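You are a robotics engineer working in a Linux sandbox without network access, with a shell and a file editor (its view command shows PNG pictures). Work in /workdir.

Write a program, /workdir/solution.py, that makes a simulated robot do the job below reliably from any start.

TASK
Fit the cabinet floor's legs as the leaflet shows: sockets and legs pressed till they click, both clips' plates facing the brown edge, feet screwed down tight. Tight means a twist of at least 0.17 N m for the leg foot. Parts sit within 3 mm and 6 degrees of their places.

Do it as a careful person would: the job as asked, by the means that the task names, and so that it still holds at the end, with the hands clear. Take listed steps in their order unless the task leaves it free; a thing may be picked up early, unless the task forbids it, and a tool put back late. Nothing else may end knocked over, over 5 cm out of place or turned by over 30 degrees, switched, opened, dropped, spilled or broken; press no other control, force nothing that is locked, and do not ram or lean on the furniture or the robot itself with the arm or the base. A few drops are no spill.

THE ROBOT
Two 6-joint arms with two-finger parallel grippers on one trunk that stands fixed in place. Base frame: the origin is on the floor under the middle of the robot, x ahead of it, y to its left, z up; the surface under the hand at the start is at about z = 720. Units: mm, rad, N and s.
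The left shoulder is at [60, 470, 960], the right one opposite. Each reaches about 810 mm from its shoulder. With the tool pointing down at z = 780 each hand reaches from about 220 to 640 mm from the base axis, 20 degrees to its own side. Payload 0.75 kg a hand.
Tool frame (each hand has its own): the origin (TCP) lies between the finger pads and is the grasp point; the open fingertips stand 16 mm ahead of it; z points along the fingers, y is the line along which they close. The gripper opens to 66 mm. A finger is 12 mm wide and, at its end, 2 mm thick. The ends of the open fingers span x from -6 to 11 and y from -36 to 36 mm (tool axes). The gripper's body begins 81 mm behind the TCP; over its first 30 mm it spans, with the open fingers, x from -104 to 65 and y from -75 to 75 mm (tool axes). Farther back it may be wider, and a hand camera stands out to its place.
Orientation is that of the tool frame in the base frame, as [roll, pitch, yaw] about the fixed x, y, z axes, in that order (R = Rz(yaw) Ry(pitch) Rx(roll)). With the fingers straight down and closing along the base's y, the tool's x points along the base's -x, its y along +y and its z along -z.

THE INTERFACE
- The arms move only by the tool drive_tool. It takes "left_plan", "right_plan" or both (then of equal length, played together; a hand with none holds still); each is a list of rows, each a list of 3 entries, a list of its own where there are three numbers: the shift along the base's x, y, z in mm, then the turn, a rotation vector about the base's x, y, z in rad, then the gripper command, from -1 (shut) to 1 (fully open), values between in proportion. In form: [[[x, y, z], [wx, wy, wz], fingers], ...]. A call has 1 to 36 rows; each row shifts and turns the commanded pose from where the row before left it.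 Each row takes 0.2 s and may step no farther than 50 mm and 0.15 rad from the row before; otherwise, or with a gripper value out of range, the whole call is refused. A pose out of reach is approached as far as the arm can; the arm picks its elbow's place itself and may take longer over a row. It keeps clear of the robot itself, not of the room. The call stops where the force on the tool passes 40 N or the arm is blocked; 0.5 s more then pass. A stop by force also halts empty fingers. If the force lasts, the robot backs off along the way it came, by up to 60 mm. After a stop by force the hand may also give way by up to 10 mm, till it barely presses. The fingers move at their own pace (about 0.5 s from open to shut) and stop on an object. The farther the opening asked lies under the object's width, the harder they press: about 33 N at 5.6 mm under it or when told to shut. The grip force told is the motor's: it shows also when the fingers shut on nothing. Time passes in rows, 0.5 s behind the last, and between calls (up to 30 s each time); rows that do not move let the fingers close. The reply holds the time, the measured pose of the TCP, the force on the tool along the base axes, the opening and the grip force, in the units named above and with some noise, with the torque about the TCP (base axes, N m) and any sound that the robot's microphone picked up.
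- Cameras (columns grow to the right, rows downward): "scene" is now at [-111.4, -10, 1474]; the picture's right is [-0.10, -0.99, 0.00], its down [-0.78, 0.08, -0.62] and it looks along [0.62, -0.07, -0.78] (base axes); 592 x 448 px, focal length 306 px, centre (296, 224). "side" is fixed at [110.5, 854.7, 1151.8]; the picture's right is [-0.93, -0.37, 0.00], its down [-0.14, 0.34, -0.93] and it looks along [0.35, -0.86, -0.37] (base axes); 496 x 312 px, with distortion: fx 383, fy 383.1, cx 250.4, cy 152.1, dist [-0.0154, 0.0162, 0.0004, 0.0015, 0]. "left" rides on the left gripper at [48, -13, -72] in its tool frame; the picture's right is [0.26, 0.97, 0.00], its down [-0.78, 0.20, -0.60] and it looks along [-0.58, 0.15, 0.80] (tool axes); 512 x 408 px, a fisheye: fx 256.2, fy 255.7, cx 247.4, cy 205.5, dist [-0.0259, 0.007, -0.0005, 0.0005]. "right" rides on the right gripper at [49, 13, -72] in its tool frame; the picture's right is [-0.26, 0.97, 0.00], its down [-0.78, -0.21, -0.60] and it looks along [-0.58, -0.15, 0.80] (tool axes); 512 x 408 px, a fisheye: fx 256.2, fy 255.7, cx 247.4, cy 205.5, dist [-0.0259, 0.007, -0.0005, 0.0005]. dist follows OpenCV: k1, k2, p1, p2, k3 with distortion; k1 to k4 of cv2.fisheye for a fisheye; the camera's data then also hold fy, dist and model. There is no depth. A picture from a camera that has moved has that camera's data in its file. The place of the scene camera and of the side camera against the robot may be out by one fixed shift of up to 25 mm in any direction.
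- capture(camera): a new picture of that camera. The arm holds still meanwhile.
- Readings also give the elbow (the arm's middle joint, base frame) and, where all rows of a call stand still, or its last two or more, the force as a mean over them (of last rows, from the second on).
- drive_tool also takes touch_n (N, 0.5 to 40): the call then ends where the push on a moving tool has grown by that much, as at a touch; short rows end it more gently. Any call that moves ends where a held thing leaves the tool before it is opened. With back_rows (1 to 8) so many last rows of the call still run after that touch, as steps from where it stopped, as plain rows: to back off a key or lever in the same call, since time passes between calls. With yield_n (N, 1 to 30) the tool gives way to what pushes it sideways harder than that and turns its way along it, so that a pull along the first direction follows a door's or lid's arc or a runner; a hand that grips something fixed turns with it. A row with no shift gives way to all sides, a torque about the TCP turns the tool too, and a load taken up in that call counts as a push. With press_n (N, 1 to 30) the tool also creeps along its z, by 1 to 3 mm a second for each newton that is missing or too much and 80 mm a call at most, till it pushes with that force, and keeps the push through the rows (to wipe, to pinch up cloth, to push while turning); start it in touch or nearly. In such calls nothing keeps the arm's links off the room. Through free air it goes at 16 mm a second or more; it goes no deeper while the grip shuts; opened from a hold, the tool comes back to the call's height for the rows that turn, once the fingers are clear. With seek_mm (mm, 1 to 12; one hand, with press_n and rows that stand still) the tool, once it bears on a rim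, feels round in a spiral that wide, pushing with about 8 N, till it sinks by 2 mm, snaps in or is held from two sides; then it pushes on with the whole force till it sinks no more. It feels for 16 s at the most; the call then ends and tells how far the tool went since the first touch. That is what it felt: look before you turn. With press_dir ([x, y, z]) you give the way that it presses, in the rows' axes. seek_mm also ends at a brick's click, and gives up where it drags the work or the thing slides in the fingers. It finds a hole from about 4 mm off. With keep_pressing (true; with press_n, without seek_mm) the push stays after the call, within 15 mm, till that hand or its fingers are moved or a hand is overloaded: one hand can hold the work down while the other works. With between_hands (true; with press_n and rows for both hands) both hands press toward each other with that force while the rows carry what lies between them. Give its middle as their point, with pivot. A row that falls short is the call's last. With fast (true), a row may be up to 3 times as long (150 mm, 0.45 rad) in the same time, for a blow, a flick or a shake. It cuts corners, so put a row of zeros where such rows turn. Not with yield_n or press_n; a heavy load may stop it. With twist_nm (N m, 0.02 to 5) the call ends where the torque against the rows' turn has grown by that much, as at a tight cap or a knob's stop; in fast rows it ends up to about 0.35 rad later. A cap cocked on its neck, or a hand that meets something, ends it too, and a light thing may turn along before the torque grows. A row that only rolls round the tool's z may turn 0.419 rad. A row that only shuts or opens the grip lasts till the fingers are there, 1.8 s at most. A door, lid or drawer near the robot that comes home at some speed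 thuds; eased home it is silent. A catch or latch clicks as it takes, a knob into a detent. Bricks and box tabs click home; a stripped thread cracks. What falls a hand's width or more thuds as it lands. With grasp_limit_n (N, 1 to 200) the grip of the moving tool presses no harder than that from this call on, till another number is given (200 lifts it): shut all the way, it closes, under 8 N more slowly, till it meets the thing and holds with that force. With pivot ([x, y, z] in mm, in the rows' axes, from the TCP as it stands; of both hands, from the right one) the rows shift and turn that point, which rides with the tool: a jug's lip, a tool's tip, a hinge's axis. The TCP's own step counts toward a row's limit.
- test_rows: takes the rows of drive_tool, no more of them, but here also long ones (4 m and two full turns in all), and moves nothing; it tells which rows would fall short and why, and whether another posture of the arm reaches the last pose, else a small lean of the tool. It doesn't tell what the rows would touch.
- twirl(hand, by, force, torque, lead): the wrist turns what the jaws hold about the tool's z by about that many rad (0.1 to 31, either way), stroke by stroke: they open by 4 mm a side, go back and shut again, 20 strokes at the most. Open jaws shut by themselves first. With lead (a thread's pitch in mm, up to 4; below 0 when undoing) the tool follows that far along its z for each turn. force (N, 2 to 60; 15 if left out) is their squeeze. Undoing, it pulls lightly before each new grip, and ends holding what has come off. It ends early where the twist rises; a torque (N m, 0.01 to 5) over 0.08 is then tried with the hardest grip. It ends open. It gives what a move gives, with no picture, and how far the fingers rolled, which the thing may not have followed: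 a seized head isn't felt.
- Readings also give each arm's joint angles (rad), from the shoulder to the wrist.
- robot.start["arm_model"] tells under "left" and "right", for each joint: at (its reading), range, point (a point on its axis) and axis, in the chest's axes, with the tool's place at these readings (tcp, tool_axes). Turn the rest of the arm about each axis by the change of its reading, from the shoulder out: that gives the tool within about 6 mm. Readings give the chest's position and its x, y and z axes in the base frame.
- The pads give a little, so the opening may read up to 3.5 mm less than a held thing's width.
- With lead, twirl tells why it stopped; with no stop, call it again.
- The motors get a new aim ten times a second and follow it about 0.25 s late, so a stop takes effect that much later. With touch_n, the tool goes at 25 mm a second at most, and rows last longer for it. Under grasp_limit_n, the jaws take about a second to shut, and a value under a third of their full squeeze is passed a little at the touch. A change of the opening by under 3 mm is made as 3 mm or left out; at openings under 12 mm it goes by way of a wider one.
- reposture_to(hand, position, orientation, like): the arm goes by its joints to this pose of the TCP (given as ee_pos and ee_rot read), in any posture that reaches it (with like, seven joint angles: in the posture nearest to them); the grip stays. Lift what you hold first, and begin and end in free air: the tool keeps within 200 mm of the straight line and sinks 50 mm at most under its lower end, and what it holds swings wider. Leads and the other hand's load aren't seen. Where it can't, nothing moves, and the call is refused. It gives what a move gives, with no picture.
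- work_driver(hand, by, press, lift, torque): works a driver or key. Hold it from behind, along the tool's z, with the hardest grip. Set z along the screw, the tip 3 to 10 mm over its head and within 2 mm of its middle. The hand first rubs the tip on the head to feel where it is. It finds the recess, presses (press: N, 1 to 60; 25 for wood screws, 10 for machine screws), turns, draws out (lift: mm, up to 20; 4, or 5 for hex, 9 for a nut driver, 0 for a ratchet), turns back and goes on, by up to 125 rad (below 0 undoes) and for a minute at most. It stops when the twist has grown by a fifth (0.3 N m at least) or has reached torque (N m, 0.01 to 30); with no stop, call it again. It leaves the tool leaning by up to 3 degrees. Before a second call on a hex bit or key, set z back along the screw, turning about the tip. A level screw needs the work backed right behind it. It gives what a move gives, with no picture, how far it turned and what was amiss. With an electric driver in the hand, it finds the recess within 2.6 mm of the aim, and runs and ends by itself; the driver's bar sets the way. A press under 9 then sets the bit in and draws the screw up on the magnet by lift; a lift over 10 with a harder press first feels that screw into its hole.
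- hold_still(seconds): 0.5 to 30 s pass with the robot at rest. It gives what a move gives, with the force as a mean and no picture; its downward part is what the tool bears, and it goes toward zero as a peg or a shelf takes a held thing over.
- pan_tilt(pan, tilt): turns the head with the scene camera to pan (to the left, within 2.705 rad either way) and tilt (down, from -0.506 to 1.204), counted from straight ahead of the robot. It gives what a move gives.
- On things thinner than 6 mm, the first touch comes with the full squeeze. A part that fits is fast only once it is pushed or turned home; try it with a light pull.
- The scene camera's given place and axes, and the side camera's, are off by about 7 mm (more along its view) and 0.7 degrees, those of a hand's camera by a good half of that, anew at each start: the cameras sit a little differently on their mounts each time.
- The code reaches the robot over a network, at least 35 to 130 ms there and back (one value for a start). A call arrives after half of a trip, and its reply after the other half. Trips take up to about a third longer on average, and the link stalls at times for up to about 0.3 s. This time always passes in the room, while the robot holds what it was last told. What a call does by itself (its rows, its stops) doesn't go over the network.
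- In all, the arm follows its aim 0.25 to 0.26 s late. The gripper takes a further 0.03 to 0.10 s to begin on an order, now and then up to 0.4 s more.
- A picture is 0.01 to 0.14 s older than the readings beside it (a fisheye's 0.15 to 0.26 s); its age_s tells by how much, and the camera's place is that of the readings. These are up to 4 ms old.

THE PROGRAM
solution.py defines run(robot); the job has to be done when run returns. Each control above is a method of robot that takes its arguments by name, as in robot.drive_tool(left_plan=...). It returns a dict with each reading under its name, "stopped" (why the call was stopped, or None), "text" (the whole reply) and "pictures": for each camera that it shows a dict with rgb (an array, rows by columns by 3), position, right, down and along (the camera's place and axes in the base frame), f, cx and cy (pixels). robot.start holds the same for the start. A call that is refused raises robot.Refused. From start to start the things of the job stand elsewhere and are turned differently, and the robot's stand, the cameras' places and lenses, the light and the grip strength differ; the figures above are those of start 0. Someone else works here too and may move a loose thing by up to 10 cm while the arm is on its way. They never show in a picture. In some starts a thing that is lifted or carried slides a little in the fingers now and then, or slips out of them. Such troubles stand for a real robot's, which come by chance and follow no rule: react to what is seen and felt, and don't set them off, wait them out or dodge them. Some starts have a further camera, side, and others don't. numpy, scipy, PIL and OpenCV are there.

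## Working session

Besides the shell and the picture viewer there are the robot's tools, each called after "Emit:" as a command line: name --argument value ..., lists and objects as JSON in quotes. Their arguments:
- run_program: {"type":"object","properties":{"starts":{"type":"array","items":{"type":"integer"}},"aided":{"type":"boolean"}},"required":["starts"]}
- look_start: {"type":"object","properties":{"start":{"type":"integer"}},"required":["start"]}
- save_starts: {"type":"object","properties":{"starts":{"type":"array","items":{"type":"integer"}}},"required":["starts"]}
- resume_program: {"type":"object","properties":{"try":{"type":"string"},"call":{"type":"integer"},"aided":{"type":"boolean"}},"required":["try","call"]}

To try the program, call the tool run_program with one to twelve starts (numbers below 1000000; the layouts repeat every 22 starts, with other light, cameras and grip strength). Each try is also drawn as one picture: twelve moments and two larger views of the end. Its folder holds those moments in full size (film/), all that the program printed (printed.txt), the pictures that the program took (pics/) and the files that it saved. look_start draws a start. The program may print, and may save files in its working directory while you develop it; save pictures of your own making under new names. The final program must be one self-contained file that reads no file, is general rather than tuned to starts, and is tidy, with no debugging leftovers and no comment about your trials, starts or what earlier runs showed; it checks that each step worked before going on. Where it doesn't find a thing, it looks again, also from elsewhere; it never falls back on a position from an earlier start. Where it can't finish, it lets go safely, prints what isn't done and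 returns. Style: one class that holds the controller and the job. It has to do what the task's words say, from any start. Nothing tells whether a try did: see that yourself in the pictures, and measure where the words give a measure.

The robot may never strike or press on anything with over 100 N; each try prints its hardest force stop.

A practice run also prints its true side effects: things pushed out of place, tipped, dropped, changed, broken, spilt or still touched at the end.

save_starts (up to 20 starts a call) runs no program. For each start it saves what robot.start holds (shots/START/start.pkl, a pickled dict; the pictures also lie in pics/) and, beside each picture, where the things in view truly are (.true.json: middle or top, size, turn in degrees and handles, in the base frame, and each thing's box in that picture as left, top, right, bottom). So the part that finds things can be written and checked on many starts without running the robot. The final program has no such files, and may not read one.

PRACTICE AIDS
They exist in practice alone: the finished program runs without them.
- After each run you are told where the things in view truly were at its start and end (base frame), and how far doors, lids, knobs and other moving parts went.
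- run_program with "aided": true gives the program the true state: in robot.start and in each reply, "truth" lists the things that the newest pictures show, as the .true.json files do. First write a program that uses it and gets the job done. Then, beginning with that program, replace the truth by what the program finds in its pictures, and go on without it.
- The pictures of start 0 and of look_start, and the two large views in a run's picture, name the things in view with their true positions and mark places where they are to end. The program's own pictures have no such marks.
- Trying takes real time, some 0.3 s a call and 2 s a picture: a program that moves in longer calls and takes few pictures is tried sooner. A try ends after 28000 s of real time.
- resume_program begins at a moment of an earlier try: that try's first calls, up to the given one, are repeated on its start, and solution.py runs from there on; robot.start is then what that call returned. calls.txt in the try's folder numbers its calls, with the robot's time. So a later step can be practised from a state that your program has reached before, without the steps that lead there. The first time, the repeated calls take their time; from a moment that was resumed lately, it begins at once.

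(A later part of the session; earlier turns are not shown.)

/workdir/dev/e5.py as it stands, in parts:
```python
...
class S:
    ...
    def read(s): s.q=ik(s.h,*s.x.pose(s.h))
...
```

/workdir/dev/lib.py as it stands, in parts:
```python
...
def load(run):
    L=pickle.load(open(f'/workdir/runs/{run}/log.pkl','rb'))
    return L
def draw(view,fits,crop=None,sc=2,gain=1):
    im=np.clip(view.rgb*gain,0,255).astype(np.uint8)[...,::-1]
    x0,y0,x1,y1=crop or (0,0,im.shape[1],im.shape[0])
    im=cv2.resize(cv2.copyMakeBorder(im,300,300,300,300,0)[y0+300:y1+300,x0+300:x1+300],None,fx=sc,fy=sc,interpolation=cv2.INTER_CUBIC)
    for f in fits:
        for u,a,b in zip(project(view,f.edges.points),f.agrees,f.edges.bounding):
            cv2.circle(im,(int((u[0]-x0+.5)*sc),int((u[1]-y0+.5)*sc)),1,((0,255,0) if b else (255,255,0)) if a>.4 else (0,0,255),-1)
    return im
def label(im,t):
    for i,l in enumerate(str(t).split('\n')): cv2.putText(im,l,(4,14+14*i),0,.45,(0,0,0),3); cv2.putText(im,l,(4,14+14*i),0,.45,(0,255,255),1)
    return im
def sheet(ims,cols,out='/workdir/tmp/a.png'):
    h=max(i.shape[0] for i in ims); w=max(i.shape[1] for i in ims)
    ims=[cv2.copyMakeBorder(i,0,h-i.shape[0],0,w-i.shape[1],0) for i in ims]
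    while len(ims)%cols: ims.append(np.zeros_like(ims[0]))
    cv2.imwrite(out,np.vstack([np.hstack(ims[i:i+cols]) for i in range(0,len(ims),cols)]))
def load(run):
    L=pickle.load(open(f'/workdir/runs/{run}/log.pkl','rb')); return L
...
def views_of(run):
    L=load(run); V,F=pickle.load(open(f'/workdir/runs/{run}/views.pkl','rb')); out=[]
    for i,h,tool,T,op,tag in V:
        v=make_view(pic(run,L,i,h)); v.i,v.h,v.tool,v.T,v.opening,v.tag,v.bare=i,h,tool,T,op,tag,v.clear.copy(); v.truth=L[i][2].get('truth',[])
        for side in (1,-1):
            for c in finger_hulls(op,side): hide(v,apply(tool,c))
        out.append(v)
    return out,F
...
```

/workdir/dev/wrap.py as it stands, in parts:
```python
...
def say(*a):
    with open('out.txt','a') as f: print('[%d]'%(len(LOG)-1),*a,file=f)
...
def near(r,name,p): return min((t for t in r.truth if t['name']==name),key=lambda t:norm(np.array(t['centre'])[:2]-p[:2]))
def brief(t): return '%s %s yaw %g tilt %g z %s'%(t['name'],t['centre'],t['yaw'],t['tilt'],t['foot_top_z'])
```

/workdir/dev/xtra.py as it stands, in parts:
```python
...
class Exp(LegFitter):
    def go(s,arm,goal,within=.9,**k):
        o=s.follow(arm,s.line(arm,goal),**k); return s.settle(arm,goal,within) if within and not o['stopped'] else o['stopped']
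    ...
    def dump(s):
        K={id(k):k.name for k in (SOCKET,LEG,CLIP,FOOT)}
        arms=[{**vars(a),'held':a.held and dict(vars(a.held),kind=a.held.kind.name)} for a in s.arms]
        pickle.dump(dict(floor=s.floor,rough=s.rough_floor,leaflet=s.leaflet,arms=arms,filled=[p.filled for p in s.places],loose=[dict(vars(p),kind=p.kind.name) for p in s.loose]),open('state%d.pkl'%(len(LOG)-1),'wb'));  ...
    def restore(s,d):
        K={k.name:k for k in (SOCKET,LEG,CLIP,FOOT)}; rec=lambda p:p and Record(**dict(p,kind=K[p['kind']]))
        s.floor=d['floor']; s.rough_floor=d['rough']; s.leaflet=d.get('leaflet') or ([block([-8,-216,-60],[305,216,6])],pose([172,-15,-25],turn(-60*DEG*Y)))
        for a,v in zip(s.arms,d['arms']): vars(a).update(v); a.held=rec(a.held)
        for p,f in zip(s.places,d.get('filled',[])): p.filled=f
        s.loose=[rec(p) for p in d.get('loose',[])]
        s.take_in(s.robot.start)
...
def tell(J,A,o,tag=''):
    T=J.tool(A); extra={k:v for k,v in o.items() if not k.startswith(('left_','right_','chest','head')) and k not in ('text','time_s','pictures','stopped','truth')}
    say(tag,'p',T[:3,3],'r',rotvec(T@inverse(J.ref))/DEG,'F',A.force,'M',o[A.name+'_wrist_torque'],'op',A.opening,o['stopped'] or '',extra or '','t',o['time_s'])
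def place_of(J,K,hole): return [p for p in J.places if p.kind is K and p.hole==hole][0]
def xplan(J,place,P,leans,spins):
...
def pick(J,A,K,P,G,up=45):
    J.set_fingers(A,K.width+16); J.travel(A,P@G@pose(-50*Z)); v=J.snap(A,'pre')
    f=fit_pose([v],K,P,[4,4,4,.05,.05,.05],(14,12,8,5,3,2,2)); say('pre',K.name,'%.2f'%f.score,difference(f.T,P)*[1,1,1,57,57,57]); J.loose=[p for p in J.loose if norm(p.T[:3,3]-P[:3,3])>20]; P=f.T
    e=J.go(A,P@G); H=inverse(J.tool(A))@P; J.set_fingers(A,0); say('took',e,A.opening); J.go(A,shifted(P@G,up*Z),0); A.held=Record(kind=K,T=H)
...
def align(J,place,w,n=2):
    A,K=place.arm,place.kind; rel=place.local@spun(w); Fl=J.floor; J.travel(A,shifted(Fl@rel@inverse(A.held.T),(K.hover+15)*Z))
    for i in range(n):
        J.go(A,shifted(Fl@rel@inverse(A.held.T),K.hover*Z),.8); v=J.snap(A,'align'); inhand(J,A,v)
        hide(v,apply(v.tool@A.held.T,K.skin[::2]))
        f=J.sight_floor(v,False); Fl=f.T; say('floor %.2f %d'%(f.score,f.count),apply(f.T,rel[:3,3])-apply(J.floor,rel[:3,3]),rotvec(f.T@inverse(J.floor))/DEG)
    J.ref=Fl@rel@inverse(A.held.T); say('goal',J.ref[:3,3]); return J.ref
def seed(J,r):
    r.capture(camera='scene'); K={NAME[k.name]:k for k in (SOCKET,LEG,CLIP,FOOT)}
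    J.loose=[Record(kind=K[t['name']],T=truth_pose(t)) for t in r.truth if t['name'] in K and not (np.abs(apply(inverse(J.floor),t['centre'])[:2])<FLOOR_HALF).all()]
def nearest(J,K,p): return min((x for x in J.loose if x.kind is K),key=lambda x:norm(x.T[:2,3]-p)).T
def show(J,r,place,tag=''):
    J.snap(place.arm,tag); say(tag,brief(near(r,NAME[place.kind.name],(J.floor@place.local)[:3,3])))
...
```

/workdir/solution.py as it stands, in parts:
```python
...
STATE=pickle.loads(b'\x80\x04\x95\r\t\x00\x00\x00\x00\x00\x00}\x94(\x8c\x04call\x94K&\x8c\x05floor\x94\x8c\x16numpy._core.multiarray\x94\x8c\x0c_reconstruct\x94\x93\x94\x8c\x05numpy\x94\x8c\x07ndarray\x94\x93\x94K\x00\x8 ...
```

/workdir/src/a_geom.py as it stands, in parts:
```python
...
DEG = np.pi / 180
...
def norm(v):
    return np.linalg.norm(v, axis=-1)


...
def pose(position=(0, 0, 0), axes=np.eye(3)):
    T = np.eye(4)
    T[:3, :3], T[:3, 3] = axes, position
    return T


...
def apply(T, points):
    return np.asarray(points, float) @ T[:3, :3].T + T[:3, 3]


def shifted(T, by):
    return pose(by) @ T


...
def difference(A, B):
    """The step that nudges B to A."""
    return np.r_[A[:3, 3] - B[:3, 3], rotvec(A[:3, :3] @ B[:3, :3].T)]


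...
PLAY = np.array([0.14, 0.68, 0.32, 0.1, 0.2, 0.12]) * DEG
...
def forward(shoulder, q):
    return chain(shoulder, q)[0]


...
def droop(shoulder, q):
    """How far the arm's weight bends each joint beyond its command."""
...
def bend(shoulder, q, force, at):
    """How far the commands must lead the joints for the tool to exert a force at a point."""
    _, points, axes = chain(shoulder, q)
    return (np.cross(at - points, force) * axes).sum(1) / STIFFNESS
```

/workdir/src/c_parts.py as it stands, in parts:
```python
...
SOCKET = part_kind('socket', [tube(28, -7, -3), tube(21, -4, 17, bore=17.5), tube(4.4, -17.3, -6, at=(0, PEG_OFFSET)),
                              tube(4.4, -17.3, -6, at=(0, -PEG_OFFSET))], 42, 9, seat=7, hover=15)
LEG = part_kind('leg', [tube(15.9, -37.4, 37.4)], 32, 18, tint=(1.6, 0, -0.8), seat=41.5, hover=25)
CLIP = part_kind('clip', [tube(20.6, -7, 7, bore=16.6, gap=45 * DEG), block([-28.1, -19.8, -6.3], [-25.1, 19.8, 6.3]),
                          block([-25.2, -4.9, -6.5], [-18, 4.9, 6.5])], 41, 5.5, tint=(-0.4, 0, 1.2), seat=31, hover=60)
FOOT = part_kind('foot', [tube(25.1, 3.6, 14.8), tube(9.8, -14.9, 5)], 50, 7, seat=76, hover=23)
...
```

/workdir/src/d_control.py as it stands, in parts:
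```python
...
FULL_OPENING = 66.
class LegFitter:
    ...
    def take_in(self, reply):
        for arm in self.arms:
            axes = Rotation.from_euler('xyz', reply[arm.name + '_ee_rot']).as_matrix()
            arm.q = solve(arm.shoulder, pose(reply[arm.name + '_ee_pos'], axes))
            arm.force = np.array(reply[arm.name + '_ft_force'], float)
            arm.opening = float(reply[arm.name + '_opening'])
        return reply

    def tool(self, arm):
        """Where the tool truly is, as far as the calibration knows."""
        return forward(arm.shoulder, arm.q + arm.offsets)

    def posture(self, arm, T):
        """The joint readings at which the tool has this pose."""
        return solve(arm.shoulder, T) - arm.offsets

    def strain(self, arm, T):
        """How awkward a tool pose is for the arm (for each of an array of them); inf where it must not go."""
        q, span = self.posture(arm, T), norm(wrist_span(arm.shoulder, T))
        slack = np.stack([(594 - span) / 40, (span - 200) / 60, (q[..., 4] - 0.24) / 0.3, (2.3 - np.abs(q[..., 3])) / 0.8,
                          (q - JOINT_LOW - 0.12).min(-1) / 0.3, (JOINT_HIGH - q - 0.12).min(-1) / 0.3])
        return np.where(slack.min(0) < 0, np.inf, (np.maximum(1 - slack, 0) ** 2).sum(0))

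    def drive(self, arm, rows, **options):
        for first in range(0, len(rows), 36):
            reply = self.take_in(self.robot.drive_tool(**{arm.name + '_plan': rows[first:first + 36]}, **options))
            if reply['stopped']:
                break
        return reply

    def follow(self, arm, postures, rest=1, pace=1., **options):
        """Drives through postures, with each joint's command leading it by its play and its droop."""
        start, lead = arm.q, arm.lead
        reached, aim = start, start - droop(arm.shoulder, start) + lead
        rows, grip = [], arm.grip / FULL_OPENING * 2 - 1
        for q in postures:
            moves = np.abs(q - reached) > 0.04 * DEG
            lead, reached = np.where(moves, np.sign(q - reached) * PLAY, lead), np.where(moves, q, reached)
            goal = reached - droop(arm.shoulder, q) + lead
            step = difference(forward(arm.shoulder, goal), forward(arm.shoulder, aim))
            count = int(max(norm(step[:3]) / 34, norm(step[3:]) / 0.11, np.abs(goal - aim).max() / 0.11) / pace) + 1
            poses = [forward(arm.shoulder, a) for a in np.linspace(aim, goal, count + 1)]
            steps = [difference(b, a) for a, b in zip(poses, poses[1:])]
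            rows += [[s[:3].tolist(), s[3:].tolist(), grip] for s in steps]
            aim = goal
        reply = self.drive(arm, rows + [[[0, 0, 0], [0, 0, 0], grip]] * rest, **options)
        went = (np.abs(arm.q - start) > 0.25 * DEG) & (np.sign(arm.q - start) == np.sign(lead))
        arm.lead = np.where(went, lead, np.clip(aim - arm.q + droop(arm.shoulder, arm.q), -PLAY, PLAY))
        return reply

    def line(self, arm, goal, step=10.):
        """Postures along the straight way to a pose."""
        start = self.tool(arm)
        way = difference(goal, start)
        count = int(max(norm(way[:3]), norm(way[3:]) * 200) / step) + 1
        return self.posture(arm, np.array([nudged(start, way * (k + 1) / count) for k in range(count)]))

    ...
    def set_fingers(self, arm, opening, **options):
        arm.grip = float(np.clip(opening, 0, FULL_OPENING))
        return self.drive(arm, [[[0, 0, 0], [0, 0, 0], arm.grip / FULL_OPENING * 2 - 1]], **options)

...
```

```bash
cd /workdir; cat dev/mk.sh dev/wrap.py dev/xtra.py dev/lib.py dev/e9.py dev/e8.py; cat runs/012_start0/out.txt | cut -c1-400 | tail -60
```

```text
#!/bin/bash
# mk.sh experiment.py [state.pkl]
cd /workdir
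cat src/[a-z]_*.py dev/wrap.py dev/xtra.py dev/$1 > solution.py
if [ -n "$2" ]; then python3 -c "print('STATE=pickle.loads(%r)'%open('$2','rb').read())" >> solution.py; fi
python3 -m py_compile solution.py

import pickle,time,traceback
np.set_printoptions(precision=2, suppress=True, linewidth=170)
def say(*a):
    with open('out.txt','a') as f: print('[%d]'%(len(LOG)-1),*a,file=f)
LOG=[]
def _strip(o):
    o=dict(o)
    if o.get('pictures'): o['pictures']={c:{k:v for k,v in p.items() if k!='rgb'} for c,p in o['pictures'].items()}
    return o
class Proxy:
    def __init__(s,r): s.r=r; s.start=r.start; s.Refused=r.Refused; LOG.append(('start',{},_strip(r.start))); s.truth=r.start.get('truth',[])
    def __getattr__(s,name):
        def f(**kw):
            o=getattr(s.r,name)(**kw); LOG.append((name,kw,_strip(o)))
            if o.get('truth'): s.truth=o['truth']
            return o
        return f
def save(): pickle.dump(LOG,open('log.pkl','wb'))
def true_pose(t):
    return np.array(t['centre'],float)
def near(r,name,p): return min((t for t in r.truth if t['name']==name),key=lambda t:norm(np.array(t['centre'])[:2]-p[:2]))
def brief(t): return '%s %s yaw %g tilt %g z %s'%(t['name'],t['centre'],t['yaw'],t['tilt'],t['foot_top_z'])

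VIEWS=[]
def plain(x):
    return x
class Exp(LegFitter):
    def go(s,arm,goal,within=.9,**k):
        o=s.follow(arm,s.line(arm,goal),**k); return s.settle(arm,goal,within) if within and not o['stopped'] else o['stopped']
    def setup(s,arms=(0,1)):
        for a in s.arms: s.park(a)
        s.find_floor(); say('leaflet',s.leaflet[1][:3,3],s.leaflet[0][0].high)
        for i in arms: ok=s.calibrate(s.arms[i]); s.park(s.arms[i]); say('cal',ok,s.floor[:3,3],s.arms[i].offsets/DEG)
        s.dump()
    def dump(s):
        K={id(k):k.name for k in (SOCKET,LEG,CLIP,FOOT)}
        arms=[{**vars(a),'held':a.held and dict(vars(a.held),kind=a.held.kind.name)} for a in s.arms]
        pickle.dump(dict(floor=s.floor,rough=s.rough_floor,leaflet=s.leaflet,arms=arms,filled=[p.filled for p in s.places],loose=[dict(vars(p),kind=p.kind.name) for p in s.loose]),open('state%d.pkl'%(len(LOG)-1),'wb')); say('dump')
    def restore(s,d):
        K={k.name:k for k in (SOCKET,LEG,CLIP,FOOT)}; rec=lambda p:p and Record(**dict(p,kind=K[p['kind']]))
        s.floor=d['floor']; s.rough_floor=d['rough']; s.leaflet=d.get('leaflet') or ([block([-8,-216,-60],[305,216,6])],pose([172,-15,-25],turn(-60*DEG*Y)))
        for a,v in zip(s.arms,d['arms']): vars(a).update(v); a.held=rec(a.held)
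        for p,f in zip(s.places,d.get('filled',[])): p.filled=f
        s.loose=[rec(p) for p in d.get('loose',[])]
        s.take_in(s.robot.start)
    def look(s,arm,tag=''):
        v=LegFitter.look(s,arm); VIEWS.append((len(LOG)-1,arm.name,v.tool,v.T,arm.opening,tag or sys._getframe(1).f_code.co_name)); return v
    snap=look
import sys
NAME={'socket':'leg socket','leg':'cabinet leg','clip':'toe-kick clip','foot':'leg foot'}
def truth_pose(t):
    """only for parts upright or legs lying level; a leg's +z end is taken from its yaw"""
    y=t['yaw']*DEG
    if t['name']=='cabinet leg' and t['tilt']>45: return pose(t['centre'],turn(y*Z)@turn(90*DEG*Y))
    if t['name']=='leg socket': return pose(t['centre'],turn((y-np.pi/2)*Z))
    if t['name']=='toe-kick clip': return pose(t['centre'],turn((y+np.pi/2)*Z))@pose([6.8,0,0])
    return pose(t['centre'])
def tell(J,A,o,tag=''):
    T=J.tool(A); extra={k:v for k,v in o.items() if not k.startswith(('left_','right_','chest','head')) and k not in ('text','time_s','pictures','stopped','truth')}
    say(tag,'p',T[:3,3],'r',rotvec(T@inverse(J.ref))/DEG,'F',A.force,'M',o[A.name+'_wrist_torque'],'op',A.opening,o['stopped'] or '',extra or '','t',o['time_s'])
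def place_of(J,K,hole): return [p for p in J.places if p.kind is K and p.hole==hole][0]
def xplan(J,place,P,leans,spins):
    A,K=place.arm,place.kind; Q=J.floor@place.local; ob=J.obstacles([p for p in J.loose if norm(p.T[:3,3]-P[:3,3])<20]); opts=[]
    for l in leans:
        for sp in spins:
            G=grasp(K,sp*DEG,l*DEG); c=J.strain(A,P@G)+J.strain(A,P@G@pose(-50*Z))
            for w in ([0,180] if K is SOCKET else [0] if K is CLIP else range(0,360,10)):
                T=Q@spun(w*DEG)@G; opts.append((c+J.strain(A,T)+J.strain(A,shifted(T,K.hover*Z)),l,sp,w))
    for c,l,sp,w in sorted(opts):
        G=grasp(K,sp*DEG,l*DEG)
        if np.isinf(c): break
        if J.room(ob,[P@G@pose(-b*Z) for b in (0,20,50)],K.width+16)>-2 and J.room(ob,[Q@spun(w*DEG)@G],K.width+16)>-1: say('plan',c,l,sp,w); return G,w*DEG
    raise Exception('no plan')
def pick(J,A,K,P,G,up=45):
    J.set_fingers(A,K.width+16); J.travel(A,P@G@pose(-50*Z)); v=J.snap(A,'pre')
    f=fit_pose([v],K,P,[4,4,4,.05,.05,.05],(14,12,8,5,3,2,2)); say('pre',K.name,'%.2f'%f.score,difference(f.T,P)*[1,1,1,57,57,57]); J.loose=[p for p in J.loose if norm(p.T[:3,3]-P[:3,3])>20]; P=f.T
    e=J.go(A,P@G); H=inverse(J.tool(A))@P; J.set_fingers(A,0); say('took',e,A.opening); J.go(A,shifted(P@G,up*Z),0); A.held=Record(kind=K,T=H)
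def inhand(J,A,v):
    K,H=A.held.kind,A.held.T; f=fit_pose([v],K,v.tool@H,[2,2,2,.06,.06,.06],(8,5,3,2,2)); A.held.T=inverse(v.tool)@f.T
    say('inhand %.2f'%f.score,difference(A.held.T,H)*[1,1,1,57,57,57])
def align(J,place,w,n=2):
    A,K=place.arm,place.kind; rel=place.local@spun(w); Fl=J.floor; J.travel(A,shifted(Fl@rel@inverse(A.held.T),(K.hover+15)*Z))
    for i in range(n):
        J.go(A,shifted(Fl@rel@inverse(A.held.T),K.hover*Z),.8); v=J.snap(A,'align'); inhand(J,A,v)
        hide(v,apply(v.tool@A.held.T,K.skin[::2]))
        f=J.sight_floor(v,False); Fl=f.T; say('floor %.2f %d'%(f.score,f.count),apply(f.T,rel[:3,3])-apply(J.floor,rel[:3,3]),rotvec(f.T@inverse(J.floor))/DEG)
    J.ref=Fl@rel@inverse(A.held.T); say('goal',J.ref[:3,3]); return J.ref
def seed(J,r):
    r.capture(camera='scene'); K={NAME[k.name]:k for k in (SOCKET,LEG,CLIP,FOOT)}
    J.loose=[Record(kind=K[t['name']],T=truth_pose(t)) for t in r.truth if t['name'] in K and not (np.abs(apply(inverse(J.floor),t['centre'])[:2])<FLOOR_HALF).all()]
def nearest(J,K,p): return min((x for x in J.loose if x.kind is K),key=lambda x:norm(x.T[:2,3]-p)).T
def show(J,r,place,tag=''):
    J.snap(place.arm,tag); say(tag,brief(near(r,NAME[place.kind.name],(J.floor@place.local)[:3,3])))
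STILL=[[0,0,0],[0,0,0],-1]
def run(robot):
    r=Proxy(robot); J=Exp(r)
    try: main(r,J)
    except Exception: traceback.print_exc()
    finally: save(); pickle.dump((VIEWS,J.floor),open('views.pkl','wb'))
import pickle,time,sys,glob,json,os
for _f in sorted(glob.glob('/workdir/src/[a-z]_*.py')): 
    if os.path.basename(_f)[0] in globals().get('PARTS','ab'): exec(compile(open(_f).read(),_f,'exec'))
np.set_printoptions(precision=2, suppress=True, linewidth=170)
def load(run):
    L=pickle.load(open(f'/workdir/runs/{run}/log.pkl','rb'))
    return L
def draw(view,fits,crop=None,sc=2,gain=1):
    im=np.clip(view.rgb*gain,0,255).astype(np.uint8)[...,::-1]
    x0,y0,x1,y1=crop or (0,0,im.shape[1],im.shape[0])
    im=cv2.resize(cv2.copyMakeBorder(im,300,300,300,300,0)[y0+300:y1+300,x0+300:x1+300],None,fx=sc,fy=sc,interpolation=cv2.INTER_CUBIC)
    for f in fits:
        for u,a,b in zip(project(view,f.edges.points),f.agrees,f.edges.bounding):
            cv2.circle(im,(int((u[0]-x0+.5)*sc),int((u[1]-y0+.5)*sc)),1,((0,255,0) if b else (255,255,0)) if a>.4 else (0,0,255),-1)
    return im
def label(im,t):
    for i,l in enumerate(str(t).split('\n')): cv2.putText(im,l,(4,14+14*i),0,.45,(0,0,0),3); cv2.putText(im,l,(4,14+14*i),0,.45,(0,255,255),1)
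    return im
def sheet(ims,cols,out='/workdir/tmp/a.png'):
    h=max(i.shape[0] for i in ims); w=max(i.shape[1] for i in ims)
    ims=[cv2.copyMakeBorder(i,0,h-i.shape[0],0,w-i.shape[1],0) for i in ims]
    while len(ims)%cols: ims.append(np.zeros_like(ims[0]))
    cv2.imwrite(out,np.vstack([np.hstack(ims[i:i+cols]) for i in range(0,len(ims),cols)]))
def load(run):
    L=pickle.load(open(f'/workdir/runs/{run}/log.pkl','rb')); return L
def pic(run,L,i,cam):
    p=dict(L[i][2]['pictures'][cam])
    if 'rgb' not in p: p['rgb']=cv2.imread(f'/workdir/runs/{run}/pics/{i:03d}_{cam}.png')[...,::-1]
    return p
def views_of(run):
    L=load(run); V,F=pickle.load(open(f'/workdir/runs/{run}/views.pkl','rb')); out=[]
    for i,h,tool,T,op,tag in V:
        v=make_view(pic(run,L,i,h)); v.i,v.h,v.tool,v.T,v.opening,v.tag,v.bare=i,h,tool,T,op,tag,v.clear.copy(); v.truth=L[i][2].get('truth',[])
        for side in (1,-1):
            for c in finger_hulls(op,side): hide(v,apply(tool,c))
        out.append(v)
    return out,F
def pic(run,L,i,cam):
    p=dict(L[i][2]['pictures'][cam])
    if 'rgb' not in p:
        k=sum(1 for n,kw,o in L[:i+1] if cam in (o.get('pictures') or {}))
        fs=sorted(glob.glob(f'/workdir/runs/{run}/pics/*_{cam}.png'),key=lambda f:int(os.path.basename(f).split('_')[0]))
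        n=sum(1 for n,kw,o in L if cam in (o.get('pictures') or {}))
        p['rgb']=cv2.imread(fs[k-1+len(fs)-n])[...,::-1]
    return p
def main(r,J):
    J.restore(STATE); seed(J,r); pl=place_of(J,SOCKET,0); A=pl.arm
    P=nearest(J,SOCKET,[556,423]); G,w=xplan(J,pl,P,[0,15],range(0,360,10)); pick(J,A,SOCKET,P,G)
    goal=align(J,pl,w); say('settle',J.go(A,shifted(goal,13*Z),.7)); J.dump()
    for k in (11,9,7,5,3,1):
        o=J.follow(A,J.line(A,shifted(goal,k*Z))); tell(J,A,o,k)
    show(J,r,pl)
    for n in (8,14,20,26,30):
        o=J.drive(A,[STILL]*6,press_n=n,press_dir=[0,0,-1]); tell(J,A,o,'press %d'%n)
    show(J,r,pl)
def main(r,J):
    J.restore(STATE); A=J.arms[0]; F=J.floor; B=J.arms[1]
    def get(n,p):
        r.capture(camera='scene'); return near(r,n,np.array(p))
    def put(G,spot,heading,width):
        P=pose(apply(F,[*spot,0]),pointing(heading*DEG,0)); P[2,3]=F[2,3]+G
        J.travel(A,shifted(P,25*Z)); J.snap(A,'held'); e=J.go(A,P); J.set_fingers(A,width+14); J.go(A,shifted(P,60*Z),0); J.set_fingers(A,66); say('put',e)
        return apply(F,[*spot,12])
    def tour(c,tag,views,A=A):
        for h,l,d in views:
            R=pointing(h*DEG,l*DEG); look=R@A.mount[:3,:3]@unit([0,-.45,1]); cam=c-look*d
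            G=pose(cam-R@A.mount[:3,3],R)
            if G[2,3]<800: G[2,3]=800
            if J.travel(A,G,840): J.snap(A,tag)
        say([brief(t) for t in r.truth if norm(np.array(t['centre'])-c)<40])
    t=get('leg socket',[472,421]); J.take(A,pose([*t['centre'][:2],t['foot_top_z'][1]],pointing(0,0)),42)
    c=put(35.5,(-60,110),0,42); tour(c,'socket',[(0,0,130),(0,55,130),(-90,55,130),(30,40,110),(-120,45,110),(-45,20,110)])
    t=get('cabinet leg',[466,287]); J.take(A,pose([*t['centre'][:2],t['centre'][2]+4],pointing(t['yaw']*DEG,0)),31)
    c=put(20,(20,160),0,31); tour(c,'leg',[(0,0,130),(10,45,130),(-90,45,130),(-50,40,110)])
    t=get('cabinet leg',[341,298]); say(brief(t)); tour(np.array(t['centre']),'leg2',[(0,0,130),(-57,20,120),(-110,30,130),(60,30,130)])
    J.park(A); J.dump()
[1] plan 0.0 0 0 180
[4] pre socket 0.82 [-6.64  1.25  2.99 -0.81 -0.22 -0.  ]
[11] took 0.7096698049979303 39.8
[16] inhand 0.76 [ 0.35 -0.53 -0.21  0.27  0.81 -0.  ]
[16] floor 0.94 56 [ 0.1  -0.8   1.02] [0.21 0.13 0.09]
[22] inhand 0.76 [-0.02  0.01  0.03  0.06  0.   -0.  ]
[22] floor 0.94 57 [ 0.62 -0.3   0.41] [0.07 0.01 0.16]
[22] goal [391.03  79.79 773.33]
[28] settle 1.251112759885752
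[28] dump
[29] 11 p [390.84  78.33 785.47] r [-0.51  0.1  -0.01] F [ 0.5 -0.9  0.5] M [0.09, 0.0, -0.02] op 39.8  {"left joints allow a turn about the tool's z of": [0.698, -5.236]} t 145.6
[30] 9 p [390.42  79.93 782.01] r [ 0.1  -0.09 -0.03] F [-0.7  0.5  3. ] M [-0.09, -0.01, -0.07] op 39.8  {"left joints allow a turn about the tool's z of": [0.698, -5.236]} t 146.6
[31] 7 p [390.5   80.01 781.54] r [0.16 0.02 0.03] F [-2.1  2.8  3.2] M [0.14, 0.08, -0.07] op 39.8  {"left joints allow a turn about the tool's z of": [0.698, -5.236]} t 147.5
[32] 5 p [390.93  79.61 779.35] r [ 0.09  0.08 -0.08] F [-6.1  6.6  7.1] M [0.09, 0.06, -0.08] op 39.8  {"left joints allow a turn about the tool's z of": [0.698, -5.236]} t 148.5
[33] 3 p [391.01  79.45 777.41] r [-0.18 -0.11 -0.  ] F [-3.5  4.6 14.8] M [0.3, 0.18, -0.07] op 39.8  {"left joints allow a turn about the tool's z of": [0.698, -5.236]} t 149.5
[34] 1 p [391.16  79.32 777.35] r [ 0.1   0.07 -0.02] F [-8.7  9.4 15.7] M [0.16, 0.09, -0.03] op 39.8  {"left joints allow a turn about the tool's z of": [0.698, -5.236]} t 150.5
[35]  leg socket [397.0, 80.0, 761.0] yaw -90 tilt 0 z [743.0, 778.0]
[36] press 8 p [391.15  79.29 777.38] r [ 0.09  0.19 -0.08] F [-7.5  8.2  8.9] M [0.05, 0.07, -0.06] op 39.8  {"left joints allow a turn about the tool's z of": [0.698, -5.236]} t 152.3
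[37] press 14 p [391.35  79.2  777.28] r [ 0.09  0.19 -0.08] F [-9.5  9.9 15.6] M [0.27, 0.23, -0.05] op 39.8  {"left joints allow a turn about the tool's z of": [0.698, -5.236]} t 154.0
[38] press 20 p [391.99  78.64 775.25] r [ 0.04  0.07 -0.01] F [-8.9  9.  19.1] M [0.39, 0.28, -0.09] op 39.8  {"left joints allow a turn about the tool's z of": [0.698, -5.236]} t 155.8
[39] press 26 p [393.08  77.51 772.89] r [-0.25 -0.22  0.01] F [-11.5  12.6  26.2] M [0.47, 0.12, -0.07] op 39.8  {"left joints allow a turn about the tool's z of": [0.698, -5.236], 'heard': 'snap'} t 157.6
[40] press 30 p [394.08  76.3  772.41] r [-0.59 -0.63 -0.09] F [-12.1  14.2  30.2] M [0.57, 0.14, -0.01] op 39.8  {"left joints allow a turn about the tool's z of": [0.698, -5.236]} t 159.3
[41]  leg socket [400.0, 77.0, 756.0] yaw -90 tilt 0 z [739.0, 774.0]
```

View /workdir/start0/pics/000_scene.png

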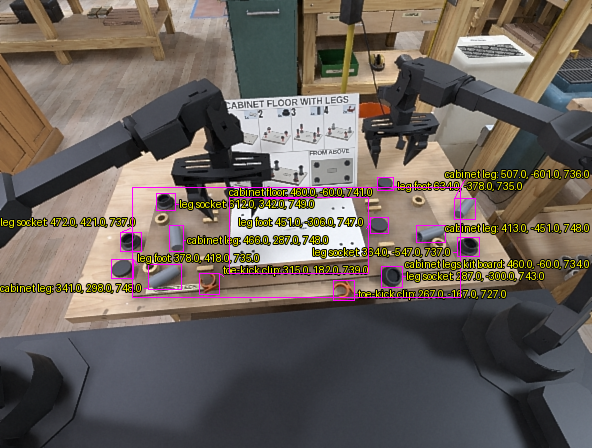

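```bash
cd /workdir; python3 - <<'E'
import re
p='src/d_control.py'; s=open(p).read()
old=s[s.index("    def follow(self"):s.index("    def line(self")]
new='''    def rows_between(self, arm, aim, goal, least=1):
        """Rows that take the commanded joints straight from one aim to another."""
        step = difference(forward(arm.shoulder, goal), forward(arm.shoulder, aim))
        count = int(max(norm(step[:3]) / 34, norm(step[3:]) / 0.11, np.abs(goal - aim).max() / 0.11, least - 1)) + 1
        poses = [forward(arm.shoulder, a) for a in np.linspace(aim, goal, count + 1)]
        steps = [difference(b, a) for a, b in zip(poses, poses[1:])]
        return [[s[:3].tolist(), s[3:].tolist(), arm.grip / FULL_OPENING * 2 - 1] for s in steps]

    def still(self, arm, count=1):
        return [[[0, 0, 0], [0, 0, 0], arm.grip / FULL_OPENING * 2 - 1]] * count

    def follow(self, arm, postures, rest=1, **options):
        """Drives through postures, with each joint's command leading it by its play and its droop."""
        start, lead = arm.q, arm.lead
        reached, aim, rows = start, start - droop(arm.shoulder, start) + lead, []
        for q in postures:
            moves = np.abs(q - reached) > 0.04 * DEG
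            lead, reached = np.where(moves, np.sign(q - reached) * PLAY, lead), np.where(moves, q, reached)
            goal = reached - droop(arm.shoulder, q) + lead
            rows += self.rows_between(arm, aim, goal)
            aim = goal
        reply = self.drive(arm, rows + self.still(arm, rest), **options)
        went = (np.abs(arm.q - start) > 0.25 * DEG) & (np.sign(arm.q - start) == np.sign(lead))
        arm.lead = np.where(went, lead, np.clip(aim - arm.q + droop(arm.shoulder, arm.q), -PLAY, PLAY))
        return reply

    def bear(self, arm, goal, force, at, count=3):
        """Aims at a pose while pushing at a point: each joint's command leads by as much as the force bends it."""
        q = self.posture(arm, goal)
        lead = bend(arm.shoulder, q, force, at)
        aim = q - droop(arm.shoulder, q) + lead + PLAY * np.tanh(lead / PLAY)
        rows = self.rows_between(arm, arm.q - droop(arm.shoulder, arm.q) + arm.lead, aim, count)
        reply = self.drive(arm, rows + self.still(arm, 2))
        arm.lead = np.zeros(6) if reply['stopped'] else aim - arm.q + droop(arm.shoulder, arm.q)
        return reply

'''
s=s.replace(old,new)
s=s.replace("return self.drive(arm, [[[0, 0, 0], [0, 0, 0], arm.grip / FULL_OPENING * 2 - 1]], **options)","return self.drive(arm, self.still(arm), **options)")
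open(p,'w').write(s)
p='dev/xtra.py'; s=open(p).read()
s=s.replace("('left_','right_','chest','head')","('left','right','chest','head')")
s=s.replace("c=J.strain(A,P@G)+J.strain(A,P@G@pose(-50*Z))","c=J.strain(A,P@G)+J.strain(A,P@G@pose(-50*Z))+20*(P@G)[2,1]**2")
open(p,'w').write(s)
E
sed -i 's/42, 9, seat=7, hover=15/42, 9, seat=6.5, hover=15/' src/c_parts.py
cat > dev/e10.py <<'E'
def press(J,r,pl,goal,forces):
    A=pl.arm
    for n in forces:
        T=J.tool(A); g=pose(T[:3,3],goal[:3,:3]); at=apply(g@A.held.T,[0,0,0])
        o=J.bear(A,g,-n*Z,at); tell(J,A,o,'bear %d'%n)
        if 'snap' in str(o.get('heard')): break
    o=J.bear(A,J.tool(A),0*Z,at); tell(J,A,o,'ease')
def leave(J,pl):
    A=pl.arm; J.set_fingers(A,pl.kind.width+14); A.held=None; pl.filled=True; J.go(A,J.tool(A)@pose(-60*Z),0)
def main(r,J):
    J.restore(STATE); seed(J,r); pl=place_of(J,SOCKET,0); A=pl.arm
    P=nearest(J,SOCKET,[556,423]); G,w=xplan(J,pl,P,[0,15],range(0,360,10)); pick(J,A,SOCKET,P,G)
    goal=align(J,pl,w); say('settle',J.go(A,shifted(goal,13*Z),.7))
    for k in (11,9,7,5):
        o=J.follow(A,J.line(A,shifted(goal,k*Z))); tell(J,A,o,k)
    press(J,r,pl,goal,(5,10,15,20,25,30,34)); leave(J,pl); show(J,r,pl); J.dump()
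    pl=place_of(J,LEG,0); P=nearest(J,LEG,[466,287]); say(brief(near(r,'cabinet leg',P[:3,3])))
    G,w=xplan(J,pl,P,[45,55,65],range(0,360,10)); pick(J,A,LEG,P,G)
    goal=align(J,pl,w); say('settle',J.go(A,shifted(goal,23*Z),.7)); J.dump()
    for k in (20,17,14,11,8,5):
        o=J.follow(A,J.line(A,shifted(goal,k*Z))); tell(J,A,o,k)
    show(J,r,pl)
    press(J,r,pl,goal,(5,10,15,20,25,30,34)); show(J,r,pl); leave(J,pl); show(J,r,pl); J.dump()
E
dev/mk.sh e10.py runs/008_start0/state38.pkl; python3 -c "
import json
for t in json.load(open('shots/0/pics/000_scene.true.json')): print(t)" | cut -c1-330
```

```text
time_s
things
```

Emit:
resume_program --try "008_start0" --call 40 --aided true

```text
start 0: the program ran to its end; ended at 201 s after 72 calls; force stops 0; side effects: none; picture: runs/013_start0/film.png
truly, at the start (base frame, mm): toe-kick clip middle [315.0, 182.0, 739.0], turned -64.0 degrees; toe-kick clip middle [267.0, -167.0, 727.0], turned 21.0 degrees; leg socket middle [612.0, 342.0, 749.0], turned 64.0 degrees; cabinet leg middle [341.0, 298.0, 748.0], turned -57.0 degrees; leg foot middle [378.0, 418.0, 735.0], turned -96.0 degrees; leg socket middle [287.0, -300.0, 743.0], turned 0.0 degrees; cabinet leg middle [413.0, -451.0, 748.0], turned 105.0 degrees; leg foot middle [634.0, -378.0, 735.0], turned 40.0 degrees; leg socket middle [472.0, 421.0, 737.0], turned 3.0 degrees; cabinet leg middle [466.0, 287.0, 748.0], turned 14.0 degrees; leg foot middle [590.0, 215.0, 747.0], turned 115.0 degrees; leg socket middle [364.0, -547.0, 737.0], turned -56.0 degrees; cabinet leg middle [507.0, -601.0, 736.0], turned -139.0 degrees; leg foot middle [451.0, -306.0, 747.0], turned 155.0 degrees; cabinet floor middle [460.0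, -60.0, 741.0], turned -90.0 degrees; cabinet legs kit board middle [460.0, -60.0, 734.0], turned -90.0 degrees
truly, at the end (base frame, mm): toe-kick clip middle [315.0, 182.0, 739.0], turned -65.0 degrees; toe-kick clip middle [267.0, -167.0, 727.0], turned 21.0 degrees; leg socket middle [612.0, 342.0, 749.0], turned 63.0 degrees; cabinet leg middle [341.0, 298.0, 748.0], turned -57.0 degrees; leg foot middle [378.0, 418.0, 735.0], turned -96.0 degrees; leg socket middle [287.0, -300.0, 743.0], turned 0.0 degrees; cabinet leg middle [413.0, -451.0, 748.0], turned 106.0 degrees; leg foot middle [634.0, -378.0, 735.0], turned 40.0 degrees; leg socket middle [397.0, 80.0, 757.0], turned -90.0 degrees; cabinet leg middle [397.0, 80.0, 793.0], turned -170.0 degrees; leg foot middle [590.0, 215.0, 747.0], turned 115.0 degrees; leg socket middle [364.0, -547.0, 737.0], turned -56.0 degrees; cabinet leg middle [507.0, -601.0, 736.0], turned -139.0 degrees; leg foot middle [451.0, -306.0, 747.0], turned 155.0 degrees; cabinet floor middle [460.0, -60.0, 741.0], turned -90.0 degrees; cabinet legs kit board middle [460.0, -60.0, 734.0], turned -90.0 degrees
```

```bash
cd /workdir; cat runs/013_start0/out.txt | cut -c1-220; cat runs/013_start0/printed.txt; PARTS=abcd python3 - <<'E'
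PARTS='abcd'
exec(open('dev/lib.py').read())
V,F=views_of('013_start0')
sheet([label(draw(v,[],sc=1),'%d %s'%(v.i,v.tag)) for v in V[3:]],4)
E
```

```text
[1] plan 0.0 0 0 180
[4] pre socket 0.82 [-6.64  1.25  2.99 -0.81 -0.22 -0.  ]
[6] took 0.6429179272661592 39.8
[11] inhand 0.77 [ 0.23 -0.38 -0.69  0.53  0.76  0.  ]
[11] floor 0.94 56 [ 0.18 -1.    0.94] [0.24 0.12 0.02]
[18] inhand 0.77 [ 0.    0.    0.01  0.09 -0.02 -0.  ]
[18] floor 0.95 62 [ 1.06 -0.14  1.  ] [0.21 0.08 0.06]
[18] goal [391.24  80.03 773.37]
[20] settle 0.5457063199018382
[21] 11 p [390.72  80.31 783.79] r [0.15 0.15 0.09] F [ 1.  -0.8  0.5] M [0.05, 0.05, 0.02] op 39.8   t 137.9
[22] 9 p [390.43  80.32 782.99] r [0.15 0.14 0.09] F [-0.5 -0.6  1.2] M [0.08, 0.02, -0.02] op 39.8   t 139.0
[23] 7 p [390.48  80.02 781.19] r [-0.02  0.14 -0.01] F [-2.1  1.5  3.4] M [0.17, 0.1, 0.03] op 39.8   t 139.9
[24] 5 p [390.62  79.74 780.57] r [-0.25  0.02  0.  ] F [-4.6  4.2  6.3] M [0.17, 0.11, 0.03] op 39.8   t 140.9
[25] bear 5 p [390.44  79.61 779.02] r [-0.06 -0.16  0.02] F [-2.5  2.5  7.4] M [-0.02, -0.05, 0.05] op 39.8   t 142.4
[26] bear 10 p [390.68  79.42 776.52] r [-0.11 -0.17  0.03] F [-0.5  0.7 16.1] M [0.12, 0.05, 0.04] op 39.8   t 144.0
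[27] bear 15 p [390.59  79.84 773.33] r [ 0.07 -0.12  0.05] F [-1.6  1.6 19.5] M [0.05, 0.07, 0.03] op 39.8  {'heard': 'snap'} t 145.6
[28] ease p [390.57  79.85 773.43] r [ 0.18 -0.12  0.05] F [-4.2  4.2  4.1] M [-0.04, 0.05, 0.03] op 39.8   t 147.1
[31]  leg socket [397.0, 80.0, 757.0] yaw -90 tilt 0 z [739.0, 774.0]
[31] dump
[31] cabinet leg [466.0, 287.0, 748.0] yaw 14 tilt 90 z [732.0, 763.0]
[31] plan 0.3836548629470934 65 0 10
[34] pre leg 0.55 [-4.82 -0.16  0.05  0.09 -0.37  0.48]
[38] took 0.6748805565674747 30.2
[47] inhand 0.60 [ 1.02  0.38 -1.36  0.15  0.59 -0.32]
[47] floor 0.93 117 [-0.02  0.27 -0.4 ] [ 0.05  0.07 -0.05]
[54] inhand 0.62 [ 0.08 -0.01 -0.06 -0.04 -0.28  0.08]
[54] floor 0.93 108 [ 0.06  0.4  -0.26] [ 0.08  0.07 -0.01]
[54] goal [389.99  79.52 816.16]
[57] settle 0.6738953722169488
[57] dump
[58] 20 p [390.13  80.71 835.96] r [ 0.12 -0.02  0.25] F [-2.6  2.2  1.5] M [0.01, -0.01, 0.06] op 30.2   t 186.9
[59] 17 p [390.34  80.   833.96] r [0.17 0.16 0.24] F [-0.5  3.3  0.4] M [0.01, -0.04, 0.06] op 30.2   t 187.9
[60] 14 p [389.72  79.12 830.4 ] r [-0.19 -0.05  0.04] F [-0.3  0.8  0. ] M [0.02, 0.02, 0.07] op 30.2   t 188.8
[61] 11 p [389.93  78.53 827.39] r [ 0.05  0.01 -0.3 ] F [-2.9  3.   1. ] M [0.09, 0.02, 0.06] op 30.2   t 189.8
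[62] 8 p [389.77  79.55 823.59] r [-0.03 -0.21  0.14] F [-0.7  2.7 -0.4] M [-0.01, 0.11, -0.04] op 30.2   t 190.8
[63] 5 p [389.78  78.85 821.15] r [ 0.07 -0.1  -0.17] F [-1.2  2.2  1.2] M [-0.01, -0.02, 0.06] op 30.2   t 191.7
[64]  cabinet leg [397.0, 79.0, 796.0] yaw -170 tilt 0 z [759.0, 834.0]
[65] bear 5 p [389.66  79.18 818.36] r [-0.33  0.65 -0.1 ] F [ 0.6 -2.6  5.3] M [0.09, -0.12, 0.06] op 30.2   t 193.4
[66] bear 10 p [389.52  79.38 818.16] r [-0.52  0.63  0.11] F [ 0.8 -1.3 12.1] M [0.07, -0.05, -0.02] op 30.2   t 194.9
[67] bear 15 p [389.56  79.58 817.2 ] r [-0.67  0.65  0.09] F [ 1.5 -2.4 15.7] M [0.07, -0.19, 0.03] op 30.2  {'heard': 'snap'} t 196.5
[68] ease p [389.66  79.38 817.28] r [-0.49  0.74 -0.01] F [-1.1 -0.7  1.2] M [0.16, 0.0, 0.22] op 30.2   t 198.0
[69]  cabinet leg [397.0, 80.0, 793.0] yaw -170 tilt 0 z [755.0, 830.0]
[72]  cabinet leg [397.0, 80.0, 793.0] yaw -170 tilt 0 z [755.0, 830.0]
[72] dump
```

View /workdir/tmp/a.png

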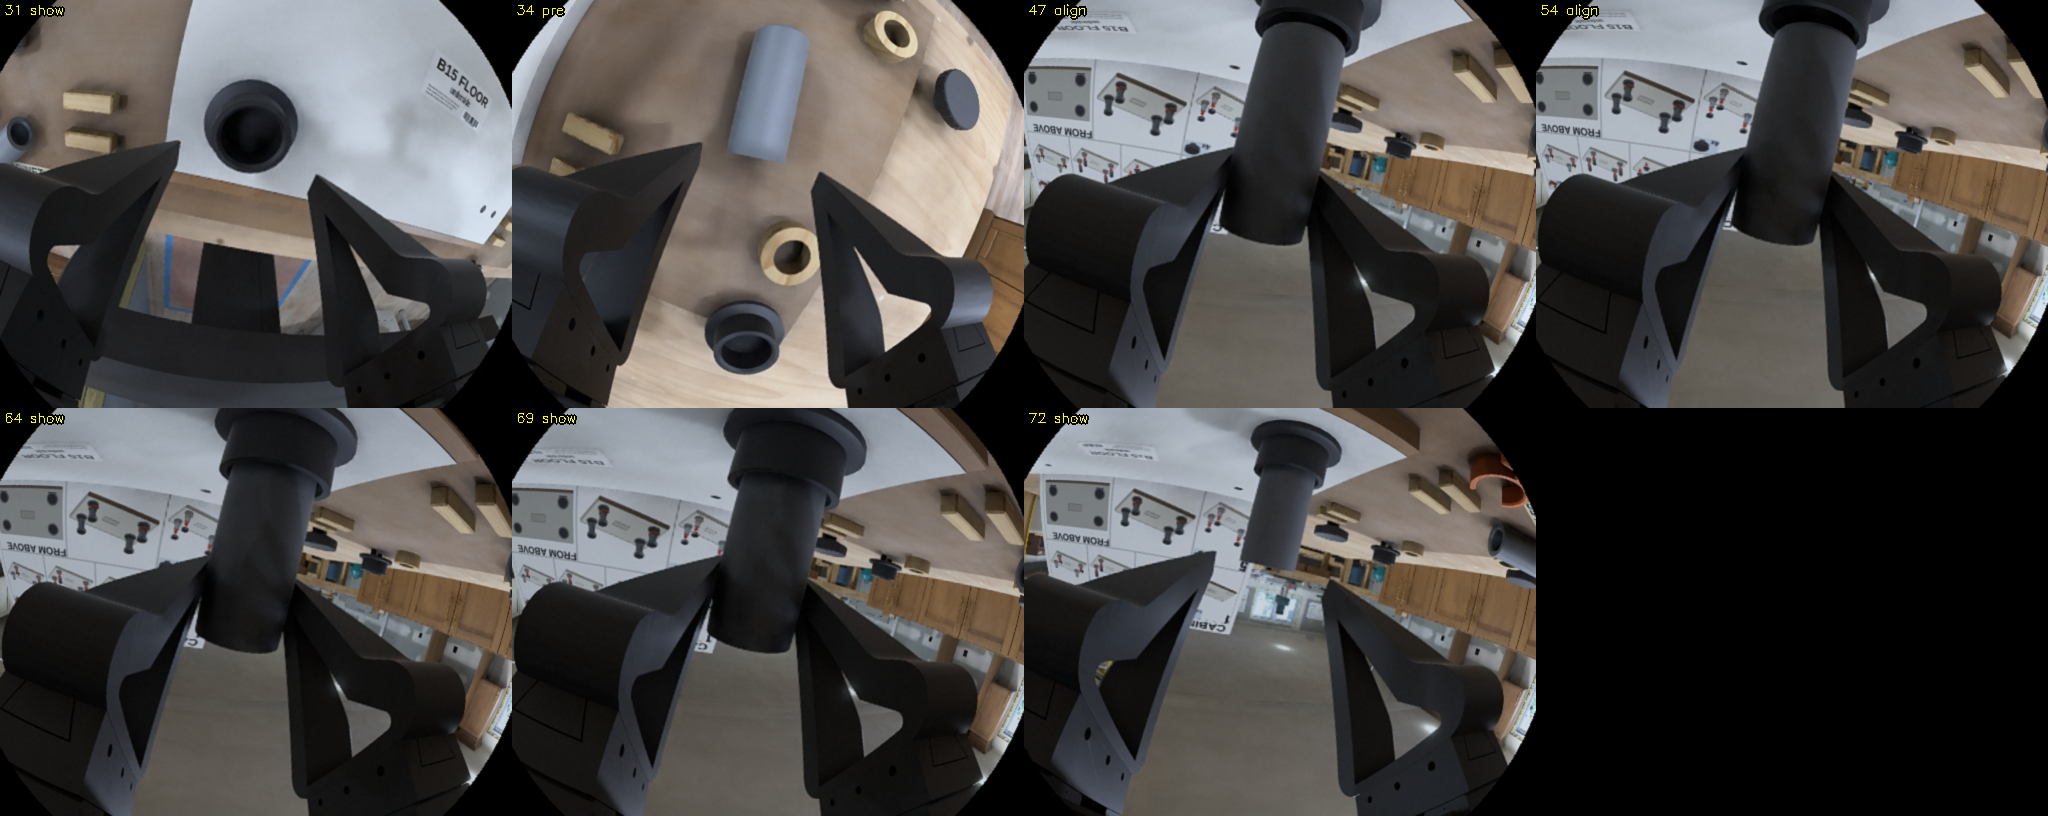

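```bash
cd /workdir; tail -2 runs/013_start0/calls.txt | cut -c1-200; ls runs/013_start0; sed -i 's/seat=41.5/seat=42.7/; s/seat=6.5/seat=6.7/' src/c_parts.py
cat > dev/e11.py <<'E'
def leave(J,pl):
    A=pl.arm; J.set_fingers(A,pl.kind.width+14); A.held=None; pl.filled=True; J.go(A,J.tool(A)@pose(-60*Z),0)
def main(r,J):
    J.restore(STATE); seed(J,r); pl=place_of(J,CLIP,0); A=pl.arm
    P=nearest(J,CLIP,[315,182]); G,w=xplan(J,pl,P,[0],[0,180]); pick(J,A,CLIP,P,G)
    goal=align(J,pl,w); say('settle',J.go(A,shifted(goal,59*Z),.7)); J.dump()
    for k in (56,53,50,47,44,40,30,20,10,6,3,0,-3):
        o=J.follow(A,J.line(A,shifted(goal,k*Z),3)); tell(J,A,o,k)
    show(J,r,pl); J.set_fingers(A,55); A.held=None; pl.filled=True; J.go(A,J.tool(A)@pose(-80*Z),0); show(J,r,pl); J.dump()
    pl=place_of(J,FOOT,0); P=nearest(J,FOOT,[378,418]); G,w=xplan(J,pl,P,[0],range(0,360,10)); pick(J,A,FOOT,P,G)
    goal=align(J,pl,w); say('settle',J.go(A,shifted(goal,22*Z),.7)); J.dump()
    for k in (20,18,16,14,12,10,8):
        o=J.follow(A,J.line(A,shifted(goal,k*Z))); tell(J,A,o,k)
        if A.force[2]>6: break
    show(J,r,pl); J.dump()
    for i in range(3):
        o=r.twirl(hand='left',by=6.3,force=15,torque=0.2,lead=3); J.take_in(o); tell(J,A,o,'twirl'); say(o['text'][-400:] if i==0 else ''); show(J,r,pl)
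E
dev/mk.sh e11.py runs/013_start0/state72.pkl
```

```text
111 201.0 s drive_tool
112 201.1 s capture
calls.txt
film
film.png
log.pkl
out.txt
pics
printed.txt
solution.py
state31.pkl
state57.pkl
state72.pkl
views.pkl
```

Emit:
resume_program --try "013_start0" --call 112 --aided true

```text
start 0: the program ran to its end; ended at 379 s after 74 calls; force stops 0; side effects: none; picture: runs/014_start0/film.png
truly, at the start (base frame, mm): toe-kick clip middle [315.0, 182.0, 739.0], turned -64.0 degrees; toe-kick clip middle [267.0, -167.0, 727.0], turned 21.0 degrees; leg socket middle [612.0, 342.0, 749.0], turned 64.0 degrees; cabinet leg middle [341.0, 298.0, 748.0], turned -57.0 degrees; leg foot middle [378.0, 418.0, 735.0], turned -96.0 degrees; leg socket middle [287.0, -300.0, 743.0], turned 0.0 degrees; cabinet leg middle [413.0, -451.0, 748.0], turned 105.0 degrees; leg foot middle [634.0, -378.0, 735.0], turned 40.0 degrees; leg socket middle [472.0, 421.0, 737.0], turned 3.0 degrees; cabinet leg middle [466.0, 287.0, 748.0], turned 14.0 degrees; leg foot middle [590.0, 215.0, 747.0], turned 115.0 degrees; leg socket middle [364.0, -547.0, 737.0], turned -56.0 degrees; cabinet leg middle [507.0, -601.0, 736.0], turned -139.0 degrees; leg foot middle [451.0, -306.0, 747.0], turned 155.0 degrees; cabinet floor middle [460.0, -60.0, 741.0], turned -90.0 degrees; cabinet legs kit board middle [460.0, -60.0, 734.0], turned -90.0 degrees
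truly, at the end (base frame, mm): toe-kick clip middle [389.0, 79.0, 782.0], turned -89.0 degrees; toe-kick clip middle [267.0, -167.0, 727.0], turned 21.0 degrees; leg socket middle [612.0, 342.0, 749.0], turned 63.0 degrees; cabinet leg middle [341.0, 298.0, 748.0], turned -57.0 degrees; leg foot middle [395.0, 79.0, 833.0], turned -96.0 degrees; leg socket middle [287.0, -300.0, 743.0], turned 0.0 degrees; cabinet leg middle [413.0, -451.0, 748.0], turned 106.0 degrees; leg foot middle [634.0, -378.0, 735.0], turned 40.0 degrees; leg socket middle [396.0, 79.0, 757.0], turned -90.0 degrees; cabinet leg middle [396.0, 79.0, 793.0], turned -170.0 degrees; leg foot middle [590.0, 215.0, 747.0], turned 115.0 degrees; leg socket middle [364.0, -547.0, 737.0], turned -56.0 degrees; cabinet leg middle [507.0, -601.0, 736.0], turned -139.0 degrees; leg foot middle [451.0, -306.0, 747.0], turned 155.0 degrees; cabinet floor middle [460.0, -60.0, 741.0], turned -90.0 degrees; cabinet legs kit board middle [460.0, -60.0, 734.0], turned -90.0 degrees
```

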